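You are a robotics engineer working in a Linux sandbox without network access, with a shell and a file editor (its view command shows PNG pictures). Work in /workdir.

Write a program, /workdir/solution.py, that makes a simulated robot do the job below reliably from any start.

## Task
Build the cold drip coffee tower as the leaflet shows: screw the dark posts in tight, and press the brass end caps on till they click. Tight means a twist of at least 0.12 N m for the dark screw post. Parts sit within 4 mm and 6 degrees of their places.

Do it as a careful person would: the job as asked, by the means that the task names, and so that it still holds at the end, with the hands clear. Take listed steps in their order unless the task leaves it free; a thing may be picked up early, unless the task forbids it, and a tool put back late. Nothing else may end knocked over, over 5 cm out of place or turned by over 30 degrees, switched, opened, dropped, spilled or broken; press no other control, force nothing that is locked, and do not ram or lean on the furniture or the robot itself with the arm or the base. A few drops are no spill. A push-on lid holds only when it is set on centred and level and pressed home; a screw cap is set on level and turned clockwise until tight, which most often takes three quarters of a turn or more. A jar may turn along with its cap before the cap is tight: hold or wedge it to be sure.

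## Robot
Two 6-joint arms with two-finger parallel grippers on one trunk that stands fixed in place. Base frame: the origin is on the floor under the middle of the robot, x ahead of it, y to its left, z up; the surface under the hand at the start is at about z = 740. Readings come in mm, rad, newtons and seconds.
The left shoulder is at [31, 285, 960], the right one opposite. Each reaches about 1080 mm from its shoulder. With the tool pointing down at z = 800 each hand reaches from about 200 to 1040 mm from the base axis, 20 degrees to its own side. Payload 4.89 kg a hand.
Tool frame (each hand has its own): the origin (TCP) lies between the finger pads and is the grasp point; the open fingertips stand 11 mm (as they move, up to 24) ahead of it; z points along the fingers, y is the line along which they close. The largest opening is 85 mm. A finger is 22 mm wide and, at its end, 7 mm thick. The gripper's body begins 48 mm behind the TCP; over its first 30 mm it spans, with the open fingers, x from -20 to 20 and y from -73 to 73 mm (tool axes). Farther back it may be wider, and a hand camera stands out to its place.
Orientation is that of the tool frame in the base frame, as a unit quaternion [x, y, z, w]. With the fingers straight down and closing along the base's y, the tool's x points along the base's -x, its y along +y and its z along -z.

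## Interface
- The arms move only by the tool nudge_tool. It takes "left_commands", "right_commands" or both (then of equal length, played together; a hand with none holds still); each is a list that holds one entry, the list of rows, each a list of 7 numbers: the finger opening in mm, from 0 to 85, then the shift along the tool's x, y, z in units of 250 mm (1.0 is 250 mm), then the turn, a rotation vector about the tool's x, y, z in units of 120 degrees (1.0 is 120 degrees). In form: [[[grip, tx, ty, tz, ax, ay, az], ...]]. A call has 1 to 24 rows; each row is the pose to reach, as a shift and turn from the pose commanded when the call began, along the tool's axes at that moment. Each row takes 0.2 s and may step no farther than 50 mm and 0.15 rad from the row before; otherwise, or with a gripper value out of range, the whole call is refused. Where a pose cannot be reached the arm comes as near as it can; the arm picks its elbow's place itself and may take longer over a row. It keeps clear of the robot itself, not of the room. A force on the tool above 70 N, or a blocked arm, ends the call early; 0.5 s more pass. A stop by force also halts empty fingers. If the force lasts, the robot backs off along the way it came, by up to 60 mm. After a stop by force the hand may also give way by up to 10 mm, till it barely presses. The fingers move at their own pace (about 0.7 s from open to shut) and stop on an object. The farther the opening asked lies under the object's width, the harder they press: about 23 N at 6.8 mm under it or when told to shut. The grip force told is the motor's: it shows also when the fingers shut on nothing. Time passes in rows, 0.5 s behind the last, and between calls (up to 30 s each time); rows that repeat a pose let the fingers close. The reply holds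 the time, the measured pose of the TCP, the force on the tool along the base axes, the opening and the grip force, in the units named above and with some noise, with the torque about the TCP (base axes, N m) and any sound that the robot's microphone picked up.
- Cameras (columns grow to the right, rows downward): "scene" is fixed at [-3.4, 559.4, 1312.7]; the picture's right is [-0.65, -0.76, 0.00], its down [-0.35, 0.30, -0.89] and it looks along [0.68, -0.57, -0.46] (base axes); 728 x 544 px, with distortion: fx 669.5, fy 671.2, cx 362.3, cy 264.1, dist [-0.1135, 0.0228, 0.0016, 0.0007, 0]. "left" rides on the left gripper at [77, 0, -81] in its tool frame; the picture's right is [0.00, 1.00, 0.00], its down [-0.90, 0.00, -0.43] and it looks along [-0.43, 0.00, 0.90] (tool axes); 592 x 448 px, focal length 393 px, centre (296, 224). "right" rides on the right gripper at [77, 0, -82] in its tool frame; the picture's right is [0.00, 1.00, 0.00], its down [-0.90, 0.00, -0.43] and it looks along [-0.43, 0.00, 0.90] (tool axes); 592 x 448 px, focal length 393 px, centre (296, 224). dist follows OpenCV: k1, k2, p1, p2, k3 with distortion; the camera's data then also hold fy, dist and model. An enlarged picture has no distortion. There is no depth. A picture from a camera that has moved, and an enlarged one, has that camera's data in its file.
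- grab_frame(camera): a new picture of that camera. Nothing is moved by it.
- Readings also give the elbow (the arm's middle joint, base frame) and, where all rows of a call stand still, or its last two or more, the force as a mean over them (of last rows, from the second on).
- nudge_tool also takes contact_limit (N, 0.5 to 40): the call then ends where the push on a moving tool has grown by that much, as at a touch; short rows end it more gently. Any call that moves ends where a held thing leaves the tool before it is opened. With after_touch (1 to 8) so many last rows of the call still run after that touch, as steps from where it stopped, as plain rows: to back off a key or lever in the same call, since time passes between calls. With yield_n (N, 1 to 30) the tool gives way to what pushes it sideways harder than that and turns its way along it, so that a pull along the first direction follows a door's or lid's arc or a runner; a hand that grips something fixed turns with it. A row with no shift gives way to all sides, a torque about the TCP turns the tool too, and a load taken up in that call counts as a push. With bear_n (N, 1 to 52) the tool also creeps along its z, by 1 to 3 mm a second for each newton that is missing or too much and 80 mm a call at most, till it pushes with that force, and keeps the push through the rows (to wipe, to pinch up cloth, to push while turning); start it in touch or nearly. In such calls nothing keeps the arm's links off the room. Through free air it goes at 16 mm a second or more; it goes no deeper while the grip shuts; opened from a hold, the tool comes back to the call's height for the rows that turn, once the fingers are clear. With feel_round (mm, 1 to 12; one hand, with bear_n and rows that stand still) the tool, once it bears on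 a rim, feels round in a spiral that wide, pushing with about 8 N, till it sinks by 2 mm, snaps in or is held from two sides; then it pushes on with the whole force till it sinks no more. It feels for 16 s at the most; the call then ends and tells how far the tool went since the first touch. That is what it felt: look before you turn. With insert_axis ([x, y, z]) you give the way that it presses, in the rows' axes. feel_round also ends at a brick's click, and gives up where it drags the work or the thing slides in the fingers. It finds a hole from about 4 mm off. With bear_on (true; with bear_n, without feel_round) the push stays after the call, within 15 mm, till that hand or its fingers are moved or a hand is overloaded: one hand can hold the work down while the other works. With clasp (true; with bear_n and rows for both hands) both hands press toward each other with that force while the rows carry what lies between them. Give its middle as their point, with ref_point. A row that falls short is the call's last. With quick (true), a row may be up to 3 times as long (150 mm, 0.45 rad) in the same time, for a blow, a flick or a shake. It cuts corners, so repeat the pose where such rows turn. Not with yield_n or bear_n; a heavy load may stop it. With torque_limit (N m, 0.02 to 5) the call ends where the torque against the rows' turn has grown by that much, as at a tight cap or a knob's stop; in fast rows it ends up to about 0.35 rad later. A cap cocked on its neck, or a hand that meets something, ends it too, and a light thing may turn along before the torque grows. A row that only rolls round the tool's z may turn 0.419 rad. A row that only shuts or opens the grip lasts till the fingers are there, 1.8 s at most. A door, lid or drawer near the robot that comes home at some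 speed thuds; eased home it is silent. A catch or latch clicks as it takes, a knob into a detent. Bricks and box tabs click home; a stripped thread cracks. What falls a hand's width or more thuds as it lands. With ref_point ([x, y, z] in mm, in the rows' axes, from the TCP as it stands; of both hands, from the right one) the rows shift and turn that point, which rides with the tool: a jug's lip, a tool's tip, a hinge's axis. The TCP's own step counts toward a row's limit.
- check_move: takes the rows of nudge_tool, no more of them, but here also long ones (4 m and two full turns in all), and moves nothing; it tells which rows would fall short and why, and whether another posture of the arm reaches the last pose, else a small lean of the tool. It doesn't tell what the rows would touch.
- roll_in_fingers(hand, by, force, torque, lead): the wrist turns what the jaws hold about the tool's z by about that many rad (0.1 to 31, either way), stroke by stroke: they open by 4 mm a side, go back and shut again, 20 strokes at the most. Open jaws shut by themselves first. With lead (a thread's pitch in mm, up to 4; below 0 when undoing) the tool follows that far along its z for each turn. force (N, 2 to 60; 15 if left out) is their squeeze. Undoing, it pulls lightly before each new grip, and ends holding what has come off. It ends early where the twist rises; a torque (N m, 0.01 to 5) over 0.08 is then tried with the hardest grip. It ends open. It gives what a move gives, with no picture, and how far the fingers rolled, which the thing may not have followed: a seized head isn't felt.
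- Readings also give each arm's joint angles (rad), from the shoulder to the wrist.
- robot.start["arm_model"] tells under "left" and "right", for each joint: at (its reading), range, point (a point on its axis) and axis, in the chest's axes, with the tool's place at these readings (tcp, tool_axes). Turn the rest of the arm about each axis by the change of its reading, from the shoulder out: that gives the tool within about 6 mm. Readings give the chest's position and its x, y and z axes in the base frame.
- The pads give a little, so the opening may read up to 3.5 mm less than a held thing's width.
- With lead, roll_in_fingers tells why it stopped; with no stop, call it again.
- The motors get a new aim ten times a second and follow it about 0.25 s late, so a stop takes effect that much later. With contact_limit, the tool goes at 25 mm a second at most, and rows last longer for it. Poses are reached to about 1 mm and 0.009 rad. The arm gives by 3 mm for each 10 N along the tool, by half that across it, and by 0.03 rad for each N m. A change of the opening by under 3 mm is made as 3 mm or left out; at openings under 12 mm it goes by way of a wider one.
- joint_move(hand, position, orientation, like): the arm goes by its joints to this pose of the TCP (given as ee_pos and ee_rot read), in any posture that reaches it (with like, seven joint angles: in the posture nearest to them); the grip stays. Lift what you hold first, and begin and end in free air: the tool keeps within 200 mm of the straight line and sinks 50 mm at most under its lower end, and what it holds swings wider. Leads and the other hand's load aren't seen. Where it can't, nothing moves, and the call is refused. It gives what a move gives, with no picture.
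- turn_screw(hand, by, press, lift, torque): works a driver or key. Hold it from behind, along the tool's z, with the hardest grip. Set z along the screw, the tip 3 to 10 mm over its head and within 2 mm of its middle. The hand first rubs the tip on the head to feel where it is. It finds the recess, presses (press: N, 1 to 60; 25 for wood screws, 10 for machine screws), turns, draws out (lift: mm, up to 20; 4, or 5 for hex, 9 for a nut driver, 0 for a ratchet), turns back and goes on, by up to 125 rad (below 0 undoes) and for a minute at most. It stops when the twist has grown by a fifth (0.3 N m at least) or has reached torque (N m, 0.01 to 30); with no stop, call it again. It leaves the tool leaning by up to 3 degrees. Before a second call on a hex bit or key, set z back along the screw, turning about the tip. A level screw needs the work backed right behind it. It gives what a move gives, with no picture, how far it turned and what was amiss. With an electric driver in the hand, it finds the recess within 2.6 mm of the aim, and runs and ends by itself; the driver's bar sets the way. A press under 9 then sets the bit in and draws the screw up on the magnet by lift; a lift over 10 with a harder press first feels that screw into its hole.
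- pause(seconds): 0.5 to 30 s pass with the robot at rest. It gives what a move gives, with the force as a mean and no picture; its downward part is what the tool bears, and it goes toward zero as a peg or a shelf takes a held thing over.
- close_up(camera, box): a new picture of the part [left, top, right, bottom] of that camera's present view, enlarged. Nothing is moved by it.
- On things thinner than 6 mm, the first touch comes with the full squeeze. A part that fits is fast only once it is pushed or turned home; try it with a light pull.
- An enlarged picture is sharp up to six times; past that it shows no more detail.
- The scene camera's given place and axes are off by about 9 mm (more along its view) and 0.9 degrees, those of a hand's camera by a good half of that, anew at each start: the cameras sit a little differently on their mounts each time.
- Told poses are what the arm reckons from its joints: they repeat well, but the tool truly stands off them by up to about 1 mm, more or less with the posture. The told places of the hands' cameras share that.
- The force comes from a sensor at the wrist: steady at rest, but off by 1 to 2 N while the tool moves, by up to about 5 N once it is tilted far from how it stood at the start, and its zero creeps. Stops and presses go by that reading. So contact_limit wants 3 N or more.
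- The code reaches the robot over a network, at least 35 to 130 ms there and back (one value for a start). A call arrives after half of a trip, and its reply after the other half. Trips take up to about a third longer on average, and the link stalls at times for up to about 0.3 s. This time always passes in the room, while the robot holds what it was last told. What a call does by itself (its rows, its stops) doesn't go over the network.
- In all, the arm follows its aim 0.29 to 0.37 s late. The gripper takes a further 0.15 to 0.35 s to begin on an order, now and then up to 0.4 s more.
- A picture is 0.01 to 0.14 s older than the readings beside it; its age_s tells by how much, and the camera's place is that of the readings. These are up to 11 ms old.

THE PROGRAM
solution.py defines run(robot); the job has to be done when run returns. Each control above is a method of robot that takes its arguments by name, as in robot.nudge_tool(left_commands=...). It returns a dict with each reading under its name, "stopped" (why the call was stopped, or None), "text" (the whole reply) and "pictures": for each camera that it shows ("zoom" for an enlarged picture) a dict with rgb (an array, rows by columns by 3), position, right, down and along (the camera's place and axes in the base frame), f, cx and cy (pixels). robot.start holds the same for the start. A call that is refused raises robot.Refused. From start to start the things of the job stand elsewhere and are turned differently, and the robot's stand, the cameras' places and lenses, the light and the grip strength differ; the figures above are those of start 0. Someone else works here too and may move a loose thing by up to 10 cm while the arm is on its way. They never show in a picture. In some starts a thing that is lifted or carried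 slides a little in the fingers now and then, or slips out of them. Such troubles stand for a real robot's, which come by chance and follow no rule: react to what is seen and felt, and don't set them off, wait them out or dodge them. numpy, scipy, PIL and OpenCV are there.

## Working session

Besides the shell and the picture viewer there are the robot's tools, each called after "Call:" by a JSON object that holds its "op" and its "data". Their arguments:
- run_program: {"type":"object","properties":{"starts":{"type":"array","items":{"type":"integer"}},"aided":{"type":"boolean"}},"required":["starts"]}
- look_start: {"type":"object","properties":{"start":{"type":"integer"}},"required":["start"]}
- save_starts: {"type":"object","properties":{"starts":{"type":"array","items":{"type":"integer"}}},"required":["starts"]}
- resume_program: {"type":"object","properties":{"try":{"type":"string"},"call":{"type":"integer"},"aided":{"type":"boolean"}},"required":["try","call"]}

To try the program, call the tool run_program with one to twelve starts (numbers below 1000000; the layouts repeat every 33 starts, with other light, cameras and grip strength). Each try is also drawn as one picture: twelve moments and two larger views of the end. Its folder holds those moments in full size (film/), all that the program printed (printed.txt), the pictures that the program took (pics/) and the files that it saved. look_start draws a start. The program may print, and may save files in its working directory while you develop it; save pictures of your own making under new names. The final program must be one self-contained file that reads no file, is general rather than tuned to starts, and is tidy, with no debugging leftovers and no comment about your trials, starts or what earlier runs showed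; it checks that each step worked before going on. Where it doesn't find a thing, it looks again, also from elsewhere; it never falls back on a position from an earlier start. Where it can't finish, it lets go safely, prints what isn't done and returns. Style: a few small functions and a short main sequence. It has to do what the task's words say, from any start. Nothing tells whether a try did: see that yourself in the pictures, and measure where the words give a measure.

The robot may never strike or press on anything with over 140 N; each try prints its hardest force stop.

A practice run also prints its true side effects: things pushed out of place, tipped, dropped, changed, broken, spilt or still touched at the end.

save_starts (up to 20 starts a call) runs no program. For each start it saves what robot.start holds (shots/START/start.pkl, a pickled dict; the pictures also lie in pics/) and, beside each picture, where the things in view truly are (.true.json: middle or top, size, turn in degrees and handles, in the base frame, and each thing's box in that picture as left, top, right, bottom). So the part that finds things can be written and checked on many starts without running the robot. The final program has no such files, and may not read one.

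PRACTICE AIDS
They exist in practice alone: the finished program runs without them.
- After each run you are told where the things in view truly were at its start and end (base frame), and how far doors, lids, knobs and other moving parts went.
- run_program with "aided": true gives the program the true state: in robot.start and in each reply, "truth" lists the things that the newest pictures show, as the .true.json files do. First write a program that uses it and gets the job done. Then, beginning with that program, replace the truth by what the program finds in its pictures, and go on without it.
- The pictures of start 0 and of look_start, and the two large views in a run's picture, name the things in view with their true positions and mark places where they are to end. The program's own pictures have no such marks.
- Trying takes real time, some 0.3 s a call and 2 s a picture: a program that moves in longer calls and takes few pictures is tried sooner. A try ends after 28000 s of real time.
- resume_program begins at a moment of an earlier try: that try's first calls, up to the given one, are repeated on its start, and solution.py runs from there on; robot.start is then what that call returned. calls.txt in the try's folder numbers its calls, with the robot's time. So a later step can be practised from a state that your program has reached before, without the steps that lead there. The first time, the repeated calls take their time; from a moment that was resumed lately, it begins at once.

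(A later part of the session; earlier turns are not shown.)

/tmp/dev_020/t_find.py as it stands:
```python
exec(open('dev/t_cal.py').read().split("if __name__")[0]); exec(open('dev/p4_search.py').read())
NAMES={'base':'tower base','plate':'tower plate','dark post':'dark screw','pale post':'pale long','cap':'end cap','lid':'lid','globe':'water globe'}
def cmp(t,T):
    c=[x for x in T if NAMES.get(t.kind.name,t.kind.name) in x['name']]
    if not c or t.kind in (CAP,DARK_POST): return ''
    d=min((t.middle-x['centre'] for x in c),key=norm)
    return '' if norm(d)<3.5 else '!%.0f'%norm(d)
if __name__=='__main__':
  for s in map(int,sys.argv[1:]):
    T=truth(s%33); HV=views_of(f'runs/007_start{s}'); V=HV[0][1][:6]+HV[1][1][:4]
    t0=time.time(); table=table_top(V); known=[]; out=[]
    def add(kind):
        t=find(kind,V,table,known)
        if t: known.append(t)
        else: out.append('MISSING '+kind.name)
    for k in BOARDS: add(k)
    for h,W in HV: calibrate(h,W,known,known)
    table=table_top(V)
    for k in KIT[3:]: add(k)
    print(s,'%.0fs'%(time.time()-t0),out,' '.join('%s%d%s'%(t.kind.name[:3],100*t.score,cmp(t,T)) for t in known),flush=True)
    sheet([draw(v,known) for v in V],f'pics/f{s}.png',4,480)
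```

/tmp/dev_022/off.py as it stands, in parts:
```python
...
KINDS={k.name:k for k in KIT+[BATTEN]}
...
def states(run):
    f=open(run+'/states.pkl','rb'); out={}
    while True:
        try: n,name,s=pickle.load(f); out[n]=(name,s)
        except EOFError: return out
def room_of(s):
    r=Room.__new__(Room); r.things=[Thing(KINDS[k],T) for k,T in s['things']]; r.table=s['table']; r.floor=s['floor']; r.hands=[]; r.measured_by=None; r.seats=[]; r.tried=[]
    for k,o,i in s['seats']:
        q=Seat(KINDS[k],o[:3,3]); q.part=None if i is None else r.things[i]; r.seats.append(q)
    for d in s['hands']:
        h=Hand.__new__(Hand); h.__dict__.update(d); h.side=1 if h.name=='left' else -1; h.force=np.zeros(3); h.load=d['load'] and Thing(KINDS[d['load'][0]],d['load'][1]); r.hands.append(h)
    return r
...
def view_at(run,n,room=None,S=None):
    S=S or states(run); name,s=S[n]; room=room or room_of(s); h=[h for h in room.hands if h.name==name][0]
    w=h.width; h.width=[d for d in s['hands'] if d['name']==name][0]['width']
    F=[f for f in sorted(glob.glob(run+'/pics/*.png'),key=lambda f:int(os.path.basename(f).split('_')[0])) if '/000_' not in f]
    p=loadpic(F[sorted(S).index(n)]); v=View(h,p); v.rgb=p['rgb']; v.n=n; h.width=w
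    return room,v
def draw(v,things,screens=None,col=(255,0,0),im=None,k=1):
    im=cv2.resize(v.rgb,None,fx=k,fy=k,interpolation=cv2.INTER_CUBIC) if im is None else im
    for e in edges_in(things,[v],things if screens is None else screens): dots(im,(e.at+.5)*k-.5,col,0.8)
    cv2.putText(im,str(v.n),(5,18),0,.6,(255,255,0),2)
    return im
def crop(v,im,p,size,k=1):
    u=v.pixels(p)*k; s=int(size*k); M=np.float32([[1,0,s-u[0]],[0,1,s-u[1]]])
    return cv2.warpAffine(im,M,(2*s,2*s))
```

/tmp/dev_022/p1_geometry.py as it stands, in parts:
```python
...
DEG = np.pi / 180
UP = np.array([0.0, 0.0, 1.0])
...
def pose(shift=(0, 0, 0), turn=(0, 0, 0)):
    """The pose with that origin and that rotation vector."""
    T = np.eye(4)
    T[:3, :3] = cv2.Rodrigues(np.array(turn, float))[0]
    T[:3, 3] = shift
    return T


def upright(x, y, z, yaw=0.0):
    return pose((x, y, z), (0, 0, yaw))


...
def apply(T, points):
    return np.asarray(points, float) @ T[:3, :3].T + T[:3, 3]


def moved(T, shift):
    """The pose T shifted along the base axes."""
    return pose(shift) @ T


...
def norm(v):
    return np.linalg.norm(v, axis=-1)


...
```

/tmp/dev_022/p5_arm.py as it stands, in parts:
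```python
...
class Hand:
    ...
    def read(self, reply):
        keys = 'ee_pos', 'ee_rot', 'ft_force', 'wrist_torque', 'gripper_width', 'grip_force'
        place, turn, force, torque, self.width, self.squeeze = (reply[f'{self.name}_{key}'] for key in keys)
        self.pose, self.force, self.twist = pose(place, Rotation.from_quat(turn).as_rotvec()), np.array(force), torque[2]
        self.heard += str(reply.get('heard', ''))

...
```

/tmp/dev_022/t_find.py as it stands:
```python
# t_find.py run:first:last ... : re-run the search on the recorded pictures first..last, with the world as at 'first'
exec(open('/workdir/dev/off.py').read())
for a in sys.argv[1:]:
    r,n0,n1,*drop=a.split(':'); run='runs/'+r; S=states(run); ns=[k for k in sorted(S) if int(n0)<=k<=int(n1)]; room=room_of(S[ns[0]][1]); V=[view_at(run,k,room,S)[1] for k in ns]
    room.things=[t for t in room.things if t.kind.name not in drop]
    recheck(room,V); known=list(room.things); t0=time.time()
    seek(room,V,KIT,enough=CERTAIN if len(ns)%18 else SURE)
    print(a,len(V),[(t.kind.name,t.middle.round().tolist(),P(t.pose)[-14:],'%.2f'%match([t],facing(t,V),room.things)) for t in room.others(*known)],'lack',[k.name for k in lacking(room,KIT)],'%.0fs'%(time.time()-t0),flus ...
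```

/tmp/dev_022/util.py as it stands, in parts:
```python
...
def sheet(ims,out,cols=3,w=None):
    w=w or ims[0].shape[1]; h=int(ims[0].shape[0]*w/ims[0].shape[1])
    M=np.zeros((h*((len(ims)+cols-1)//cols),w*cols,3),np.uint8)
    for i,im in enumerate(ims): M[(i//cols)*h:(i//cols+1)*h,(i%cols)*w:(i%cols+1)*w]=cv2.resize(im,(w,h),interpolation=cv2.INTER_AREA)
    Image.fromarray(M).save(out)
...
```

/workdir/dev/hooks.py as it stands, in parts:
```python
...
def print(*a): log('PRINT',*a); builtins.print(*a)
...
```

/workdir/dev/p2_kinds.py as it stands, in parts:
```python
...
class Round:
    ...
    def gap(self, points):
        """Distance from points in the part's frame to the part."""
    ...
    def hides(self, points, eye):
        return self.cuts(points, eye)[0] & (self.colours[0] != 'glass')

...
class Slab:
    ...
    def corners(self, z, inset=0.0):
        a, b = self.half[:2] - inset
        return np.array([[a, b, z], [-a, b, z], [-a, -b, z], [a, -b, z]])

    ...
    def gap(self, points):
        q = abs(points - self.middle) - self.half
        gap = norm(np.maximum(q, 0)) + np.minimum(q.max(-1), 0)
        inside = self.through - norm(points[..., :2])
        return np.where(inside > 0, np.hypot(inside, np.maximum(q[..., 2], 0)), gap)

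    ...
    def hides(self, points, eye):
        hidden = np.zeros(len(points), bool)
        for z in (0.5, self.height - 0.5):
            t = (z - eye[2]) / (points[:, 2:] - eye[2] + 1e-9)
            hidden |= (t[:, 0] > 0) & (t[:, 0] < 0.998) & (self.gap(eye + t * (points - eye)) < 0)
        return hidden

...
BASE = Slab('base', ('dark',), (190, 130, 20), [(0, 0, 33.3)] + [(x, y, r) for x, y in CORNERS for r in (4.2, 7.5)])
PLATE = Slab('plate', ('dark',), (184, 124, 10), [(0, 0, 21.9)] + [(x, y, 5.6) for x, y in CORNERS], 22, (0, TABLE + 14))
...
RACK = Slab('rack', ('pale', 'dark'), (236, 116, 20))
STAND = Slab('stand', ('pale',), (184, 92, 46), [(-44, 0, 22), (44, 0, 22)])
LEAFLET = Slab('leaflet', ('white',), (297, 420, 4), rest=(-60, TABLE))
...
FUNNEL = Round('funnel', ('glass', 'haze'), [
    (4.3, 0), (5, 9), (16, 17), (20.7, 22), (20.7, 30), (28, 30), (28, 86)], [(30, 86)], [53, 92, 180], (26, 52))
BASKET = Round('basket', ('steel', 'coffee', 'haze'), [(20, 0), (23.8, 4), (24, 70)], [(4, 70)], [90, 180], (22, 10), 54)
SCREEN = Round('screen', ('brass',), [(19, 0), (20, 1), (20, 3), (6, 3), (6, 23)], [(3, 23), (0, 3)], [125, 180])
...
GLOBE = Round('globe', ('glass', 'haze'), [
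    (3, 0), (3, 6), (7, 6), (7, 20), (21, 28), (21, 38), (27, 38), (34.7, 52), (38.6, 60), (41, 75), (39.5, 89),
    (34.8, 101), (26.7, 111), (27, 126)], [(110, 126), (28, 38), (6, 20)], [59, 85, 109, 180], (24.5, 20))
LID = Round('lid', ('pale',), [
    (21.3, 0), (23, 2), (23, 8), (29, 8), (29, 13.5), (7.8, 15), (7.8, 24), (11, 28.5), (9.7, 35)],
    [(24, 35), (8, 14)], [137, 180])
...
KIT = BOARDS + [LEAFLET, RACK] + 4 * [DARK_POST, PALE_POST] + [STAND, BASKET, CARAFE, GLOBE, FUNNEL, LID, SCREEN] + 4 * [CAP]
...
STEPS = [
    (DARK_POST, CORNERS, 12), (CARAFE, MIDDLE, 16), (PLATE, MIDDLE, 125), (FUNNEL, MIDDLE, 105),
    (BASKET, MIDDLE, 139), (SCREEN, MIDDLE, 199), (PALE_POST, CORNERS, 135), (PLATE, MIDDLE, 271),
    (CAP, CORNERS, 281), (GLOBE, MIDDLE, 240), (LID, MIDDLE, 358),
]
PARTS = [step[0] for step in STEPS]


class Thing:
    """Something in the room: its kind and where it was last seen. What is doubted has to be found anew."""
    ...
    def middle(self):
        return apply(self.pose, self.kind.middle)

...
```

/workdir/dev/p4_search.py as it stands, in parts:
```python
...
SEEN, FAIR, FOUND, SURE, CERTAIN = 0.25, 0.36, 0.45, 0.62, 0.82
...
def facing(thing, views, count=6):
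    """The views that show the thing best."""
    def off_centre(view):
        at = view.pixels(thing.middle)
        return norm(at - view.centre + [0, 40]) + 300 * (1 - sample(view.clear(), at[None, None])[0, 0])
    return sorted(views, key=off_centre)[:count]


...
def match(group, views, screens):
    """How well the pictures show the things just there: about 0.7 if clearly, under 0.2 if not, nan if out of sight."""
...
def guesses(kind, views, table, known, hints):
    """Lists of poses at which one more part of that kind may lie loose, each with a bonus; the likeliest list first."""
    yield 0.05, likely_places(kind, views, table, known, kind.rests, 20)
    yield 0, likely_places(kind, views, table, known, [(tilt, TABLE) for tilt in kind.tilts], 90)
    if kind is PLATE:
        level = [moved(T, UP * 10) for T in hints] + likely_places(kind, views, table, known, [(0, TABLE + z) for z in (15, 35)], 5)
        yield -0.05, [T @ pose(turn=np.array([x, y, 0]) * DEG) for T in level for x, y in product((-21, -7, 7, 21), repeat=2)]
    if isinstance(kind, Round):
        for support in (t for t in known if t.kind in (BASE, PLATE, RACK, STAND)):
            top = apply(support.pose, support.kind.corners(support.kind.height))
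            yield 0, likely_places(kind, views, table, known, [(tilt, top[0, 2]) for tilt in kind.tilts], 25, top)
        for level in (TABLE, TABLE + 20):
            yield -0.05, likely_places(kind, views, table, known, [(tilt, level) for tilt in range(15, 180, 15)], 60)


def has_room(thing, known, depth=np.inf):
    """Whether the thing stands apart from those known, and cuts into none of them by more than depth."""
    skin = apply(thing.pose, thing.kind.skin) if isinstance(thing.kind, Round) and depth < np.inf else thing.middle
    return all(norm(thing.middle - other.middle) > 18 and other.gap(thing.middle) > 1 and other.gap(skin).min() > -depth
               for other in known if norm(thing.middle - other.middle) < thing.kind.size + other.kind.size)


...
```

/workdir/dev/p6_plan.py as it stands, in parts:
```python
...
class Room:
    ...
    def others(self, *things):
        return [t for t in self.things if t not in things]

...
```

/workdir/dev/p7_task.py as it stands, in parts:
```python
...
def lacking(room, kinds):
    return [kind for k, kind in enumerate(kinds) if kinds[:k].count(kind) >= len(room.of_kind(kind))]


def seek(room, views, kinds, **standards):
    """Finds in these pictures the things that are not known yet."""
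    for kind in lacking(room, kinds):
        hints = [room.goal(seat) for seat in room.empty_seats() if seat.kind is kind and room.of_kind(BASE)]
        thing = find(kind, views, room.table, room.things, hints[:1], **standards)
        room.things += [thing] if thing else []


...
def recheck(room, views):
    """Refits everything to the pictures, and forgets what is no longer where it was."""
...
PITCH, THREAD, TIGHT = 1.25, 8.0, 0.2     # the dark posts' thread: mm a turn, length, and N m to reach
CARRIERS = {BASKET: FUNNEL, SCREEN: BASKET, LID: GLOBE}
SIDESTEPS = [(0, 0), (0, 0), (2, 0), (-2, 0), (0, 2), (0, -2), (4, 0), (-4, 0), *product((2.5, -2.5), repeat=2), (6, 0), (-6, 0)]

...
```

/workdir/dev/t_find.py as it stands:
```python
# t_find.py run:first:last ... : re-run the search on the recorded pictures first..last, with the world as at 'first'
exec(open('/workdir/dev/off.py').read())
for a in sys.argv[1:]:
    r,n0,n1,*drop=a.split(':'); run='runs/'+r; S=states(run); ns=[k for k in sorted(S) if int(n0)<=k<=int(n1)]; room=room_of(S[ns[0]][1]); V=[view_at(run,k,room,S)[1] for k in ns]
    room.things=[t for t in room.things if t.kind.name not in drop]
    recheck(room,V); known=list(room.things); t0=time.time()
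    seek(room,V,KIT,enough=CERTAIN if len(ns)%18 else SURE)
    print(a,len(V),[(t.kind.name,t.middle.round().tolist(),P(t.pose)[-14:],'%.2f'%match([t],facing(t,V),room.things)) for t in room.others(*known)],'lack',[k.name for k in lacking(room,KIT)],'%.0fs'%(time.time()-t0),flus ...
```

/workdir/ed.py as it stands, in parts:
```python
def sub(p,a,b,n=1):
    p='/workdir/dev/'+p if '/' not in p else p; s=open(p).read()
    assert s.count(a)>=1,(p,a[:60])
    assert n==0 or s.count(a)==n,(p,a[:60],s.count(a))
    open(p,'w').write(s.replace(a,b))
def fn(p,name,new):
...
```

```bash
cd /workdir && cat ed.py; sed -i "s#'dev/p#'p#" /tmp/e1.py; python /tmp/e1.py; grep -n "BASKET_BOTTOM" dev/p*.py; (python dev/t_find.py 026_start16:430:481 026_start21:539:597 026_start18:483:534 > /tmp/a1.txt 2>&1 & python dev/t_find.py 026_start26:453:505 026_start36:411:460 022_start16:560:604 > /tmp/a2.txt 2>&1; wait); cat /tmp/a1.txt /tmp/a2.txt
```

```text
def sub(p,a,b,n=1):
    p='/workdir/dev/'+p if '/' not in p else p; s=open(p).read()
    assert s.count(a)>=1,(p,a[:60])
    assert n==0 or s.count(a)==n,(p,a[:60],s.count(a))
    open(p,'w').write(s.replace(a,b))
def fn(p,name,new):
    import re
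    p='/workdir/dev/'+p; s=open(p).read()
    m=re.search(r'^( *)def %s\(.*?\n(?=\n*\1\S|\n+\S|\Z)'%name,s,re.S|re.M) ; assert m,name
    ind=m.group(1); L=s[m.start():].split('\n'); k=1
    while k<len(L) and (not L[k].strip() or L[k].startswith(ind+' ')): k+=1
    while not L[k-1].strip(): k-=1
    open(p,'w').write(s[:m.start()]+new.strip('\n')+'\n'+'\n'.join(L[k:]))
dev/p2_kinds.py:179:COFFEE, BASKET_BOTTOM = (stack([ring(0, 0, z, radius, 20) for radius in (6, 14)])[0] for z in (60.5, -0.5))
Traceback (most recent call last):
  File "/workdir/dev/t_find.py", line 7, in <module>
    seek(room,V,KIT,enough=CERTAIN if len(ns)%18 else SURE)
    ~~~~^^^^^^^^^^^^^^^^^^^^^^^^^^^^^^^^^^^^^^^^^^^^^^^^^^^
  File "/workdir/dev/p7_task.py", line 26, in seek
    thing = find(kind, views, room.table, room.things, hints[:1], **standards)
  File "/workdir/dev/p4_search.py", line 188, in find
    score, best = best_of(kind, hints + perches(kind, known), views, known, np.inf)
                  ~~~~~~~^^^^^^^^^^^^^^^^^^^^^^^^^^^^^^^^^^^^^^^^^^^^^^^^^^^^^^^^^^
  File "/workdir/dev/p4_search.py", line 179, in best_of
    fits = [settled(thing, facing(thing, views), known) for thing in things[:5]]
            ~~~~~~~^^^^^^^^^^^^^^^^^^^^^^^^^^^^^^^^^^^^
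  File "/workdir/dev/p4_search.py", line 116, in settled
    return max(((np.nan_to_num(match([thing], views, screens)), thing) for thing in fits), key=score_of)
  File "/workdir/dev/p4_search.py", line 116, in <genexpr>
    return max(((np.nan_to_num(match([thing], views, screens)), thing) for thing in fits), key=score_of)
                               ~~~~~^^^^^^^^^^^^^^^^^^^^^^^^^
  File "/workdir/dev/p4_search.py", line 127, in match
    scores = [coffee_shown(thing, view, screens) for thing in group if thing.kind is BASKET for view in views]
              ~~~~~~~~~~~~^^^^^^^^^^^^^^^^^^^^^^
  File "/workdir/dev/p4_search.py", line 121, in coffee_shown
    points, signs = apply(basket.pose, [*COFFEE, *NO_COFFEE]), np.repeat([1, -1], len(COFFEE))
                                                  ^^^^^^^^^
NameError: name 'NO_COFFEE' is not defined. Did you mean: 'COFFEE'?
Traceback (most recent call last):
  File "/workdir/dev/t_find.py", line 7, in <module>
    seek(room,V,KIT,enough=CERTAIN if len(ns)%18 else SURE)
    ~~~~^^^^^^^^^^^^^^^^^^^^^^^^^^^^^^^^^^^^^^^^^^^^^^^^^^^
  File "/workdir/dev/p7_task.py", line 26, in seek
    thing = find(kind, views, room.table, room.things, hints[:1], **standards)
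  File "/workdir/dev/p4_search.py", line 188, in find
    score, best = best_of(kind, hints + perches(kind, known), views, known, np.inf)
                  ~~~~~~~^^^^^^^^^^^^^^^^^^^^^^^^^^^^^^^^^^^^^^^^^^^^^^^^^^^^^^^^^^
  File "/workdir/dev/p4_search.py", line 179, in best_of
    fits = [settled(thing, facing(thing, views), known) for thing in things[:5]]
            ~~~~~~~^^^^^^^^^^^^^^^^^^^^^^^^^^^^^^^^^^^^
  File "/workdir/dev/p4_search.py", line 116, in settled
    return max(((np.nan_to_num(match([thing], views, screens)), thing) for thing in fits), key=score_of)
  File "/workdir/dev/p4_search.py", line 116, in <genexpr>
    return max(((np.nan_to_num(match([thing], views, screens)), thing) for thing in fits), key=score_of)
                               ~~~~~^^^^^^^^^^^^^^^^^^^^^^^^^
  File "/workdir/dev/p4_search.py", line 127, in match
    scores = [coffee_shown(thing, view, screens) for thing in group if thing.kind is BASKET for view in views]
              ~~~~~~~~~~~~^^^^^^^^^^^^^^^^^^^^^^
  File "/workdir/dev/p4_search.py", line 121, in coffee_shown
    points, signs = apply(basket.pose, [*COFFEE, *NO_COFFEE]), np.repeat([1, -1], len(COFFEE))
                                                  ^^^^^^^^^
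NameError: name 'NO_COFFEE' is not defined. Did you mean: 'COFFEE'?Traceback (most recent call last):
  File "/tmp/e1.py", line 3, in <module>
    sub('p2_kinds.py','''# Points on the coffee in the basket, and points on its steel bottom.
    ~~~^^^^^^^^^^^^^^^^^^^^^^^^^^^^^^^^^^^^^^^^^^^^^^^^^^^^^^^^^^^^^^^^^^^^^^^^^^^^^^^^^^^^^^^
    COFFEE, NO_COFFEE = (stack([ring(0, 0, z, radius, 20) for radius in (6, 14)])[0] for z in (60.5, -0.5))
    ^^^^^^^^^^^^^^^^^^^^^^^^^^^^^^^^^^^^^^^^^^^^^^^^^^^^^^^^^^^^^^^^^^^^^^^^^^^^^^^^^^^^^^^^^^^^^^^^^^^^^^^
    ''','''# Points on the coffee in the basket, and points on its steel bottom.
    ^^^^^^^^^^^^^^^^^^^^^^^^^^^^^^^^^^^^^^^^^^^^^^^^^^^^^^^^^^^^^^^^^^^^^^^^^^^^
    COFFEE, BASKET_BOTTOM = (stack([ring(0, 0, z, radius, 20) for radius in (6, 14)])[0] for z in (60.5, -0.5))
    ^^^^^^^^^^^^^^^^^^^^^^^^^^^^^^^^^^^^^^^^^^^^^^^^^^^^^^^^^^^^^^^^^^^^^^^^^^^^^^^^^^^^^^^^^^^^^^^^^^^^^^^^^^^
    ''')
    ^^^^
  File "/workdir/ed.py", line 3, in sub
    assert s.count(a)>=1,(p,a[:60])
           ^^^^^^^^^^^^^
AssertionError: ('/workdir/dev/p2_kinds.py', '# Points on the coffee in the basket, and points on its stee')
```

```bash
cd /workdir && python - <<'EOF'
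import re
s=open('/tmp/e1.py').read()
s=s[:s.index("sub('p2")]+s[s.index("fn('p4"):]
exec(s)
EOF
(python dev/t_find.py 026_start16:430:481 026_start21:539:597 026_start18:483:534 > /tmp/a1.txt 2>&1 & python dev/t_find.py 026_start26:453:505 026_start36:411:460 022_start16:560:604 > /tmp/a2.txt 2>&1; wait); cat /tmp/a1.txt /tmp/a2.txt
```

```text
026_start16:430:481 24 [('basket', [1071.0, -529.0, 765.0], '4 y90.8 t96.2)', '0.89')] lack [] 7s
026_start21:539:597 25 [('basket', [981.0, -253.0, 764.0], '3 y-8.9 t90.0)', '0.66')] lack [] 59s
026_start18:483:534 24 [('basket', [1068.0, -524.0, 792.0], ' y91.8 t100.0)', '0.82')] lack [] 23s
026_start26:453:505 24 [('basket', [1058.0, -489.0, 765.0], ' y94.2 t100.1)', '0.85')] lack [] 8s
026_start36:411:460 23 [('basket', [1083.0, -478.0, 771.0], ' y91.0 t103.6)', '0.84')] lack [] 46s
022_start16:560:604 21 [('basket', [1089.0, -530.0, 764.0], '3 y86.4 t96.1)', '0.86')] lack [] 8s
```

```bash
cd /workdir && cat dev/util.py dev/sg.py; cat > dev/t_c.py <<'EOF'
# t_c.py run:first:last x y z yaw tilt kind : draw a candidate
exec(open('/workdir/dev/off.py').read())
r,n0,n1=sys.argv[1].split(':'); run='runs/'+r; S=states(run); ns=[k for k in sorted(S) if int(n0)<=k<=int(n1)]; room=room_of(S[ns[0]][1]); V=[view_at(run,k,room,S)[1] for k in ns]
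x,y,z,yaw,tilt=map(float,sys.argv[2:7]); kind=KINDS[sys.argv[7]]
T=upright(0,0,0,yaw*DEG)@pose(turn=(0,tilt*DEG,0)); t=Thing(kind,moved(T,np.array([x,y,z])-apply(T,kind.middle)))
room.things=[k for k in room.things if not (k.kind is kind and norm(k.middle-t.middle)<60)]
F=facing(t,V); print(match([t],F,room.things),[(v.n,round(float(match([t],[v],room.things)),2)) for v in F])
sheet([crop(v,draw(v,[t],room.things,k=2),t.middle,100,2) for v in F],3)
EOF
python dev/t_c.py 026_start16:430:481 1071 -529 765 90.8 96.2 basket
```

```text
import json,glob,os,sys,pickle
import numpy as np, cv2
from PIL import Image
def loadpic(f):
    d=json.load(open(f[:-4]+'.json')); d={k:(np.array(v) if isinstance(v,list) else v) for k,v in d.items()}
    d['rgb']=np.array(Image.open(f).convert('RGB')); return d
def sheet(ims,out,cols=3,w=None):
    w=w or ims[0].shape[1]; h=int(ims[0].shape[0]*w/ims[0].shape[1])
    M=np.zeros((h*((len(ims)+cols-1)//cols),w*cols,3),np.uint8)
    for i,im in enumerate(ims): M[(i//cols)*h:(i//cols+1)*h,(i%cols)*w:(i%cols+1)*w]=cv2.resize(im,(w,h),interpolation=cv2.INTER_AREA)
    Image.fromarray(M).save(out)
def dots(im,uv,col=(255,0,0),r=1):
    for u in uv:
        if np.all(np.abs(u)<5000): cv2.circle(im,(int(u[0]*16),int(u[1]*16)),int(r*16),col,-1,cv2.LINE_AA,4)
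# sg.py run:n[:after] ... : sheet of pictures, with the world known at picture 'after' (none: raw)
exec(open('/workdir/dev/off.py').read())
ims=[]
for a in sys.argv[1:]:
    r,n,*b=a.split(':'); run='runs/'+r; S=states(run); ns=sorted(S); n=min(k for k in ns if k>=int(n))
    room=room_of(S[min([k for k in ns if k>=int(b[0])] or [ns[-1]])][1]) if b else None
    room,v=view_at(run,n,room,S); ims.append(draw(v,room.things if b else []))
sheet(ims,'pics/v.png',3,592)
0.20689655295733747 [(479, nan), (481, 0.22), (477, nan), (444, nan), (442, 0.17), (446, nan)]Traceback (most recent call last):
    format = EXTENSION[ext]
             ~~~~~~~~~^^^^^
KeyError: ''

The above exception was the direct cause of the following exception:

Traceback (most recent call last):
  File "/workdir/dev/t_c.py", line 8, in <module>
    sheet([crop(v,draw(v,[t],room.things,k=2),t.middle,100,2) for v in F],3)
    ~~~~~^^^^^^^^^^^^^^^^^^^^^^^^^^^^^^^^^^^^^^^^^^^^^^^^^^^^^^^^^^^^^^^^^^^
  File "<string>", line 11, in sheet
ValueError: unknown file extension: 
```

View /workdir/pics/v.png

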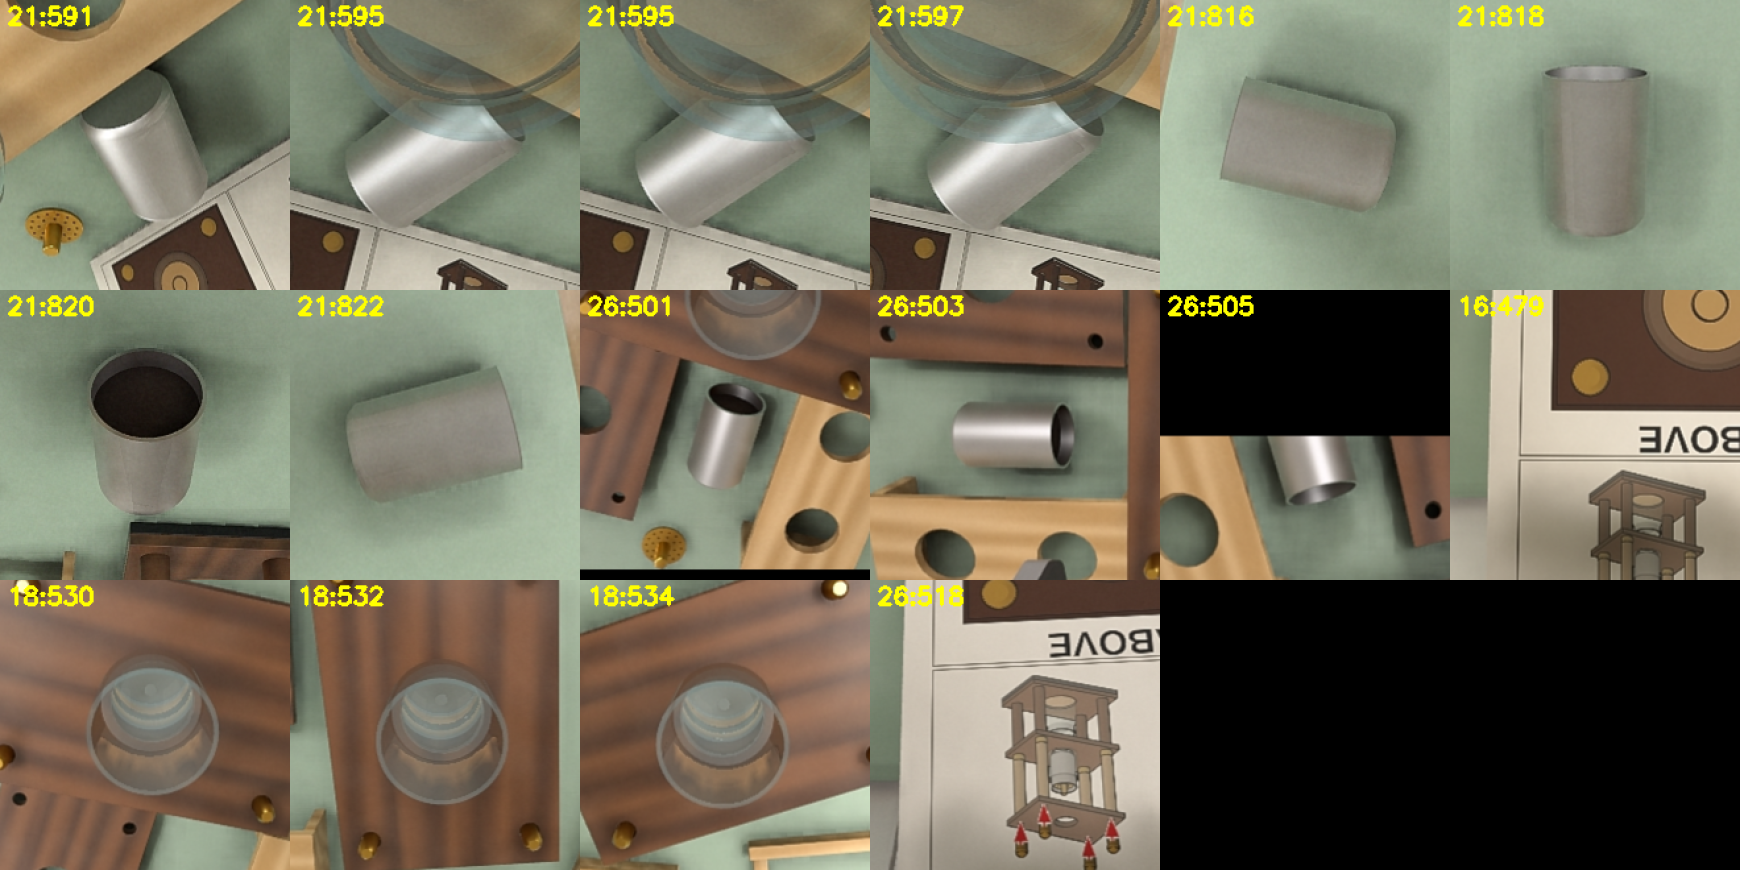

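```bash
cd /workdir && cat > dev/t_find.py <<'EOF'
# t_find.py run:first:last[:dropkind] ... : re-run the search on the recorded pictures first..last, with the world as at 'first'
exec(open('/workdir/dev/off.py').read())
ims=[]
for a in sys.argv[1:]:
    r,n0,n1,*drop=a.split(':'); run='runs/'+r; S=states(run); ns=[k for k in sorted(S) if int(n0)<=k<=int(n1)]; room=room_of(S[ns[0]][1]); V=[view_at(run,k,room,S)[1] for k in ns]
    room.things=[t for t in room.things if t.kind.name not in drop]
    recheck(room,V); known=list(room.things); t0=time.time()
    seek(room,V,KIT,enough=CERTAIN if len(ns)%18 else SURE)
    print(a,len(V),[(t.kind.name,t.middle.round().tolist(),t.pose[:3,2].round(2).tolist(),'%.2f'%match([t],facing(t,V),room.things)) for t in room.others(*known)],'lack',[k.name for k in lacking(room,KIT)],'%.0fs'%(time.time()-t0),flush=True)
    for t in room.others(*known): ims+=[crop(v,draw(v,[t],room.things,k=2),t.middle,70,2) for v in facing(t,V)]
if ims: sheet(ims,os.environ.get('OUT','pics/v.png'),6)
EOF
python dev/t_find.py 026_start16:430:481 026_start26:453:505
```

```text
026_start16:430:481 24 [('basket', [1071.0, -529.0, 765.0], [-0.0, -0.99, -0.11], '0.89')] lack [] 5s
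026_start26:453:505 24 [('basket', [1058.0, -489.0, 765.0], [0.06, -0.98, -0.17], '0.85')] lack [] 6s
```

View /workdir/pics/v.png

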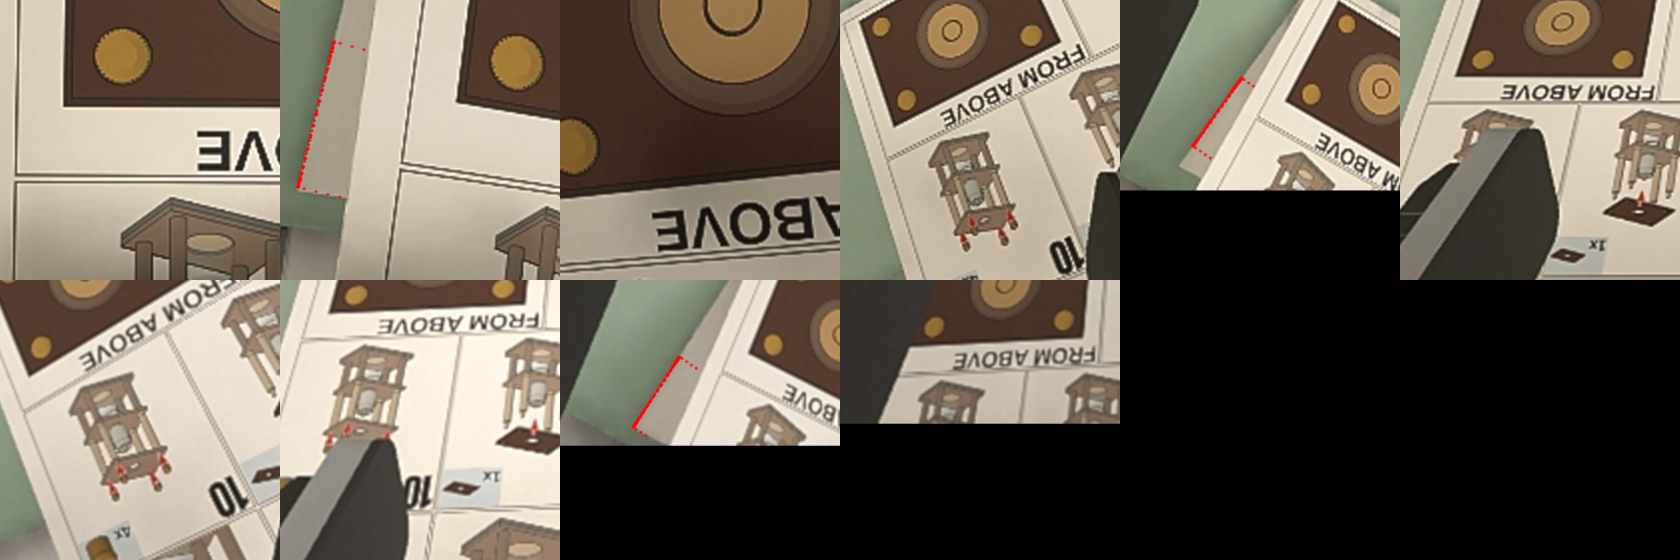

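```bash
cd /workdir && cat > /tmp/e1.py <<'EOF'
import sys; sys.path.insert(0,'/workdir')
from ed import *
fn('p4_search.py','has_room','''def has_room(thing, known, depth=np.inf):
    """Whether the thing is apart from those known, not under the leaflet, and cuts into none of them by more than depth."""
    middle = thing.middle
    skin = apply(thing.pose, thing.kind.skin) if isinstance(thing.kind, Round) and depth < np.inf else middle
    near = [other for other in known if norm(middle - other.middle) < thing.kind.size + other.kind.size]
    if any(other.hides(middle[None], middle + 1000 * UP)[0] for other in near if other.kind is LEAFLET):
        return False
    return all(norm(middle - other.middle) > 18 and other.gap(middle) > 1 and other.gap(skin).min() > -depth for other in near)
''')
EOF
python /tmp/e1.py; (OUT=pics/v1.png python dev/t_find.py 026_start16:430:481 026_start21:539:597 026_start18:483:534 > /tmp/a1.txt 2>&1 & OUT=pics/v2.png python dev/t_find.py 026_start26:453:505 026_start36:411:460 022_start16:560:604 > /tmp/a2.txt 2>&1; wait); cat /tmp/a1.txt /tmp/a2.txt; python -c "
from PIL import Image;import numpy as np
Image.fromarray(np.vstack([np.array(Image.open('pics/v%d.png'%k)) for k in (1,2)])).save('pics/v.png')"
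```

```text
026_start16:430:481 24 [] lack ['basket'] 41s
026_start21:539:597 25 [('basket', [981.0, -253.0, 764.0], [0.88, -0.47, 0.0], '0.66')] lack [] 60s
026_start18:483:534 24 [('basket', [1144.0, -558.0, 766.0], [-0.49, 0.87, 0.06], '0.49')] lack [] 31s
026_start26:453:505 24 [('basket', [640.0, -315.0, 765.0], [0.01, 1.0, -0.0], '0.76')] lack [] 51s
026_start36:411:460 23 [('basket', [1175.0, -122.0, 763.0], [0.06, 1.0, -0.01], '0.58')] lack [] 46s
022_start16:560:604 21 [('basket', [824.0, -288.0, 766.0], [-0.3, -0.96, 0.0], '0.77')] lack [] 41s
```

View /workdir/pics/v.png

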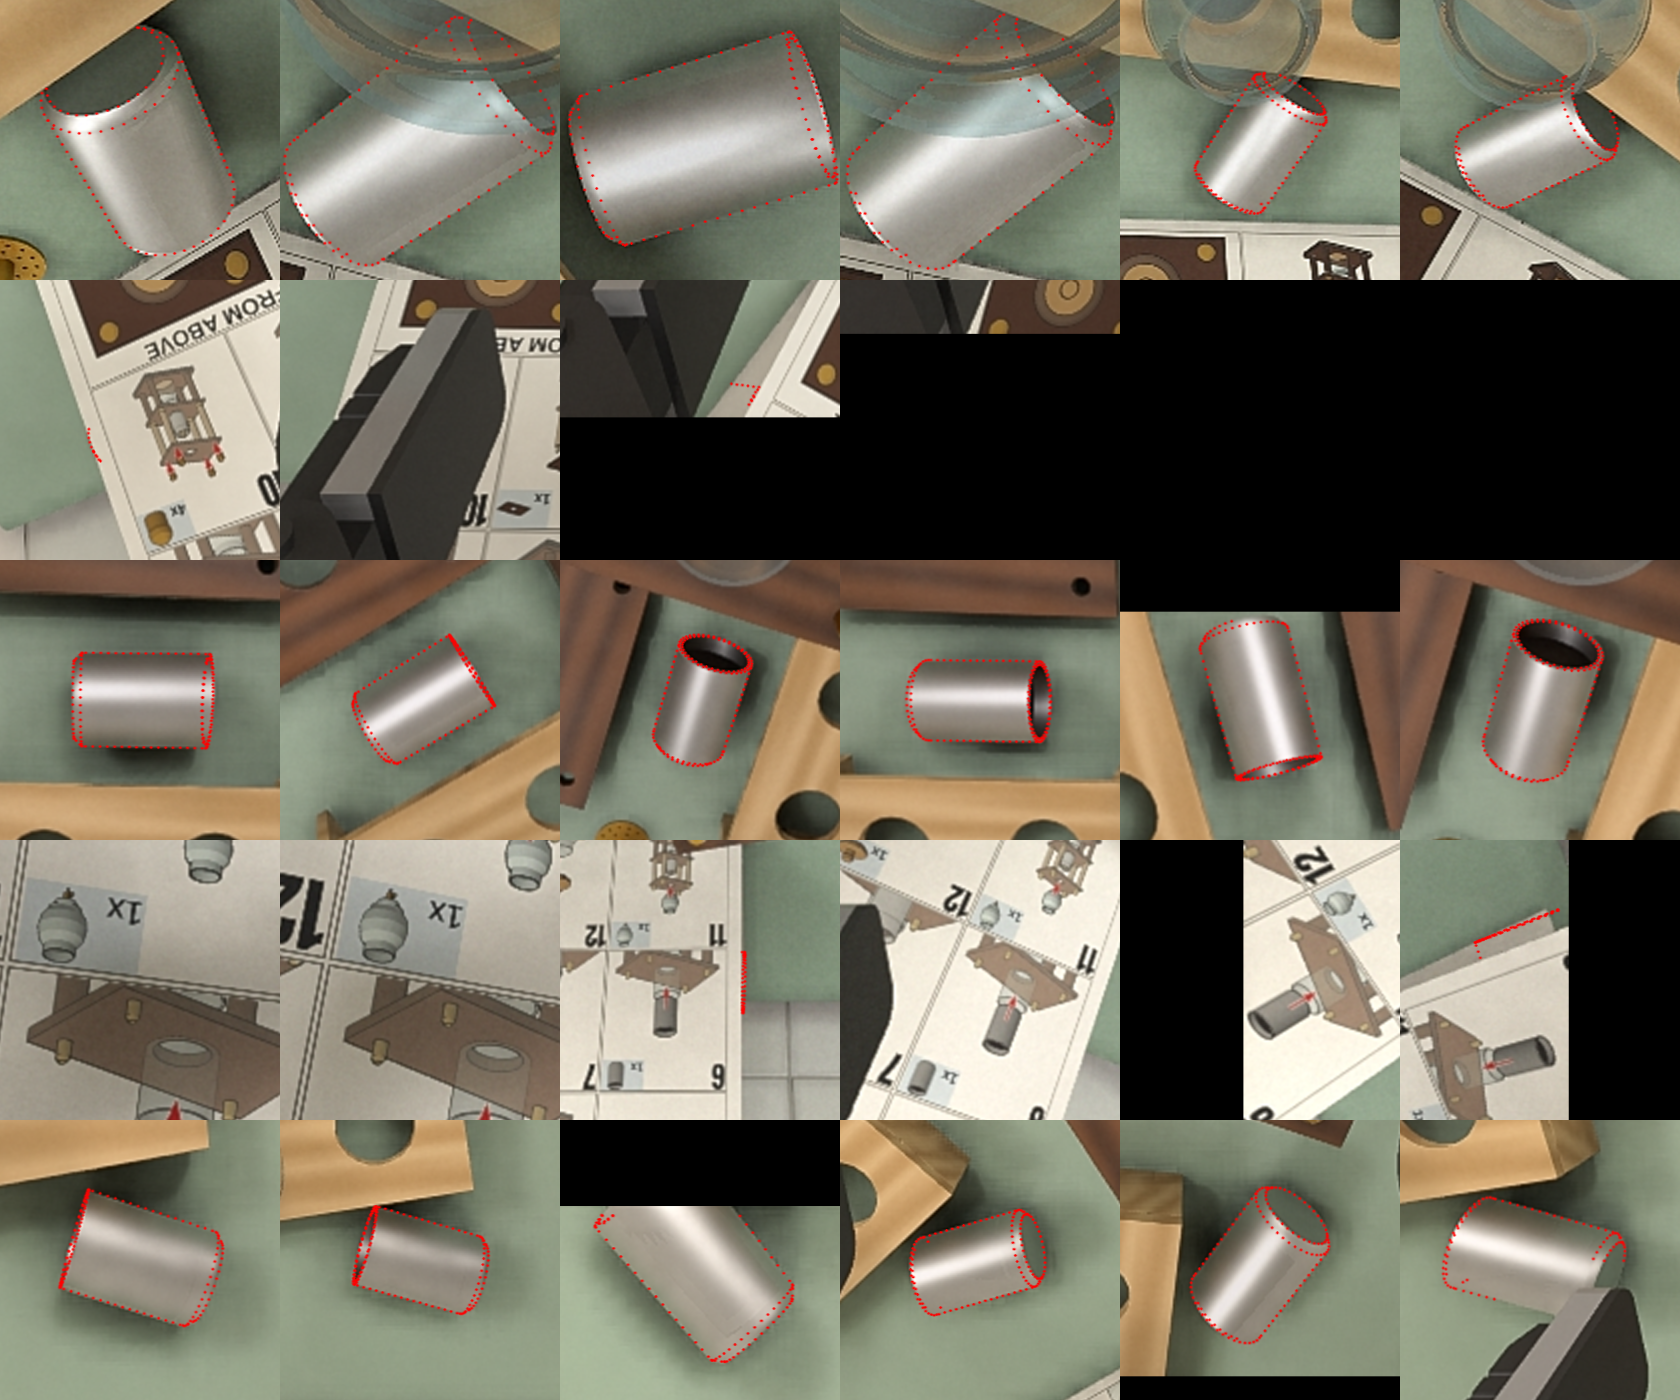

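```bash
cd /workdir && cat > /tmp/e1.py <<'EOF'
import sys; sys.path.insert(0,'/workdir')
from ed import *
fn('p4_search.py','has_room','''def has_room(thing, known, depth=np.inf):
    """Whether the thing is apart from those known, not behind the leaflet, and cuts into nothing by more than depth."""
    middle = thing.middle
    skin = apply(thing.pose, thing.kind.skin) if isinstance(thing.kind, Round) and depth < np.inf else middle
    if any(other.hides(middle[None], other.middle + [-300, 0, 500])[0] for other in known if other.kind is LEAFLET):
        return False
    return all(norm(middle - other.middle) > 18 and other.gap(middle) > 1 and other.gap(skin).min() > -depth
               for other in known if norm(middle - other.middle) < thing.kind.size + other.kind.size)
''')
EOF
python /tmp/e1.py; (OUT=pics/v1.png python dev/t_find.py 026_start18:483:534 > /tmp/a1.txt 2>&1 & OUT=pics/v2.png python dev/t_find.py 026_start36:411:460 > /tmp/a2.txt 2>&1; wait); cat /tmp/a1.txt /tmp/a2.txt; python dev/sg.py 026_start16:467 026_start16:469 026_start16:471 026_start16:473 026_start16:475 026_start16:428; cat dev/x_tumble.py
```

```text
026_start18:483:534 24 [('basket', [671.0, -227.0, 786.0], [-1.0, 0.04, 0.01], '0.48')] lack [] 30s
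026_start36:411:460 23 [] lack ['basket'] 39s


# dev: before it is built in, each chosen part is dropped once somewhere along its carry
_fit_in=fit_in
_D={'rng':None,'done':set()}
def fit_in(room,plan,seat):
    if _D['rng'] is None: _D['rng']=np.random.default_rng(int(os.getcwd().split('start')[-1])+int(os.path.basename(os.getcwd())[:3])); _D['who']=set(_D['rng'].choice(20,int(open('/workdir/dev/tumble.txt').read()),replace=False))|{7}
    k=room.seats.index(seat); h=plan.hand
    if k in _D['who'] and k not in _D['done']:
        _D['done'].add(k); rng=_D['rng']; stops=route(room,h,raised(plan.place,plan.drop))
        if stops is not None:
            S=np.array(stops); d=np.r_[0,np.cumsum(norm(np.diff(S[:,:3],axis=0))+1e-3)]; s=d[-1]*rng.uniform(0,1)**2
            for q in S[1:][d[1:]<s]: h.move(tool_pose(q[None])[0],5.)
            h.move(tool_pose(np.array([[np.interp(s,d,c) for c in S.T]]))[0],5.)
            log('TUMBLE',seat.kind.name,P(h.pose@h.load.pose)); h.set_grip(min(85,h.width+1.5)); h.set_grip(min(85,h.width+5))
    return _fit_in(room,plan,seat)
```

View /workdir/pics/v.png

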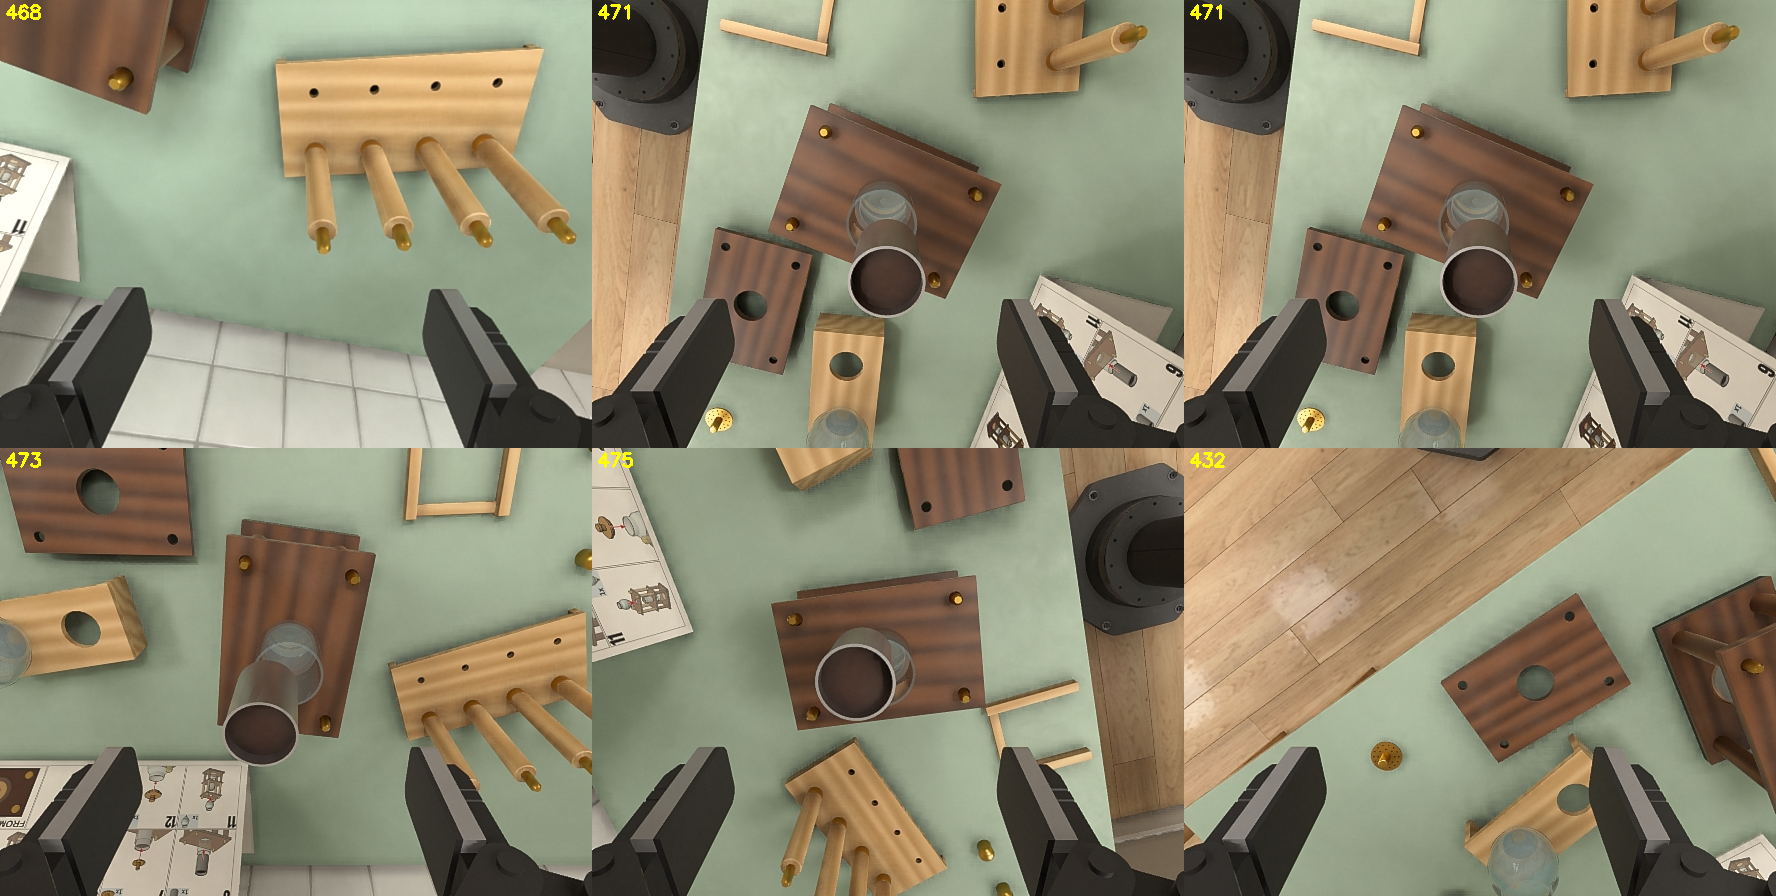

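```bash
cd /workdir && cat > /tmp/e1.py <<'EOF'
import sys; sys.path.insert(0,'/workdir')
from ed import *
sub('p7_task.py','CARRIERS = {BASKET: FUNNEL, SCREEN: BASKET, LID: GLOBE}\n','')
sub('p2_kinds.py','PARTS = [step[0] for step in STEPS]\n','PARTS = [step[0] for step in STEPS]\nCARRIERS = {BASKET: FUNNEL, SCREEN: BASKET, LID: GLOBE}     # parts that go into the mouth of another\n')
sub('p4_search.py','''        for support in (t for t in known if t.kind in (BASE, PLATE, RACK, STAND)):
            top = apply(support.pose, support.kind.corners(support.kind.height))
''','''        for support in (t for t in known if t.kind in (BASE, PLATE, RACK, STAND, CARRIERS.get(kind))):
            top = apply(support.pose, support.kind.hull[support.kind.hull[:, 2] == support.kind.height])
''')
EOF
python /tmp/e1.py; python dev/t_find.py 026_start16:430:481; grep -a -n "screen" runs/026_start12/log.txt | cut -c1-150 | sed -n 4,16p
```

```text
026_start16:430:481 24 [('basket', [733.0, -93.0, 966.0], [0.0, 0.0, 1.0], '0.82')] lack [] 22s
589:[ 872|1364|c439]  follow screen 1 views 6 score 0.90 moved [-0.2  0.1  0. ] [0. 0. 0.] (888.1 -318.2 740.0 y0.0 t0.0) TRUE[ 0.9 -0.8 -0.5] t0
709:[ 995|1546|c528]  follow screen 1 views 6 score 0.88 moved [-0.1  0.1  0. ] [0. 0. 0.] (888.1 -318.1 740.0 y0.0 t0.0) TRUE[ 0.9 -0.9 -0.5] t0
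798:[1370|1764|c592] best_plan screen cost 3.6 right w12 hc3.3 from (888.1 -318.1 740.0 y0.0 t0.0) pick (888.1 -318.1 779.3 y-45 t0) lift 35 place (65
807:[1379|1782|c599]  follow screen 1 views 1 score 0.84 moved [ 0.2 -0.6  0. ] [0. 0. 0.] (888.3 -318.7 740.0 y0.0 t0.0) TRUE[ 0.7 -0.3 -0.5] t0
815:[1388|1797|c606] TUMBLE screen (845.2 -274.5 844.8 y-45.2 t0.1)
880:[1439|1875|c654] find screen (825.9 -291.7 740.0 y0.0 t0.0) 0.70 
890:[1451|1897|c663] find screen (825.8 -292.2 740.0 y0.0 t0.0) 0.78 
891:[1455|1897|c663] best_plan screen NONE 3.0s
892:[1456|1897|c663] best_plan screen NONE 
893:[1459|1897|c663] best_plan screen NONE 1.1s
894:[1461|1897|c663] best_plan screen NONE 1.5s
895:[1461|1897|c663] best_plan screen NONE 
896:[1461|1897|c663] best_plan screen NONE 
```

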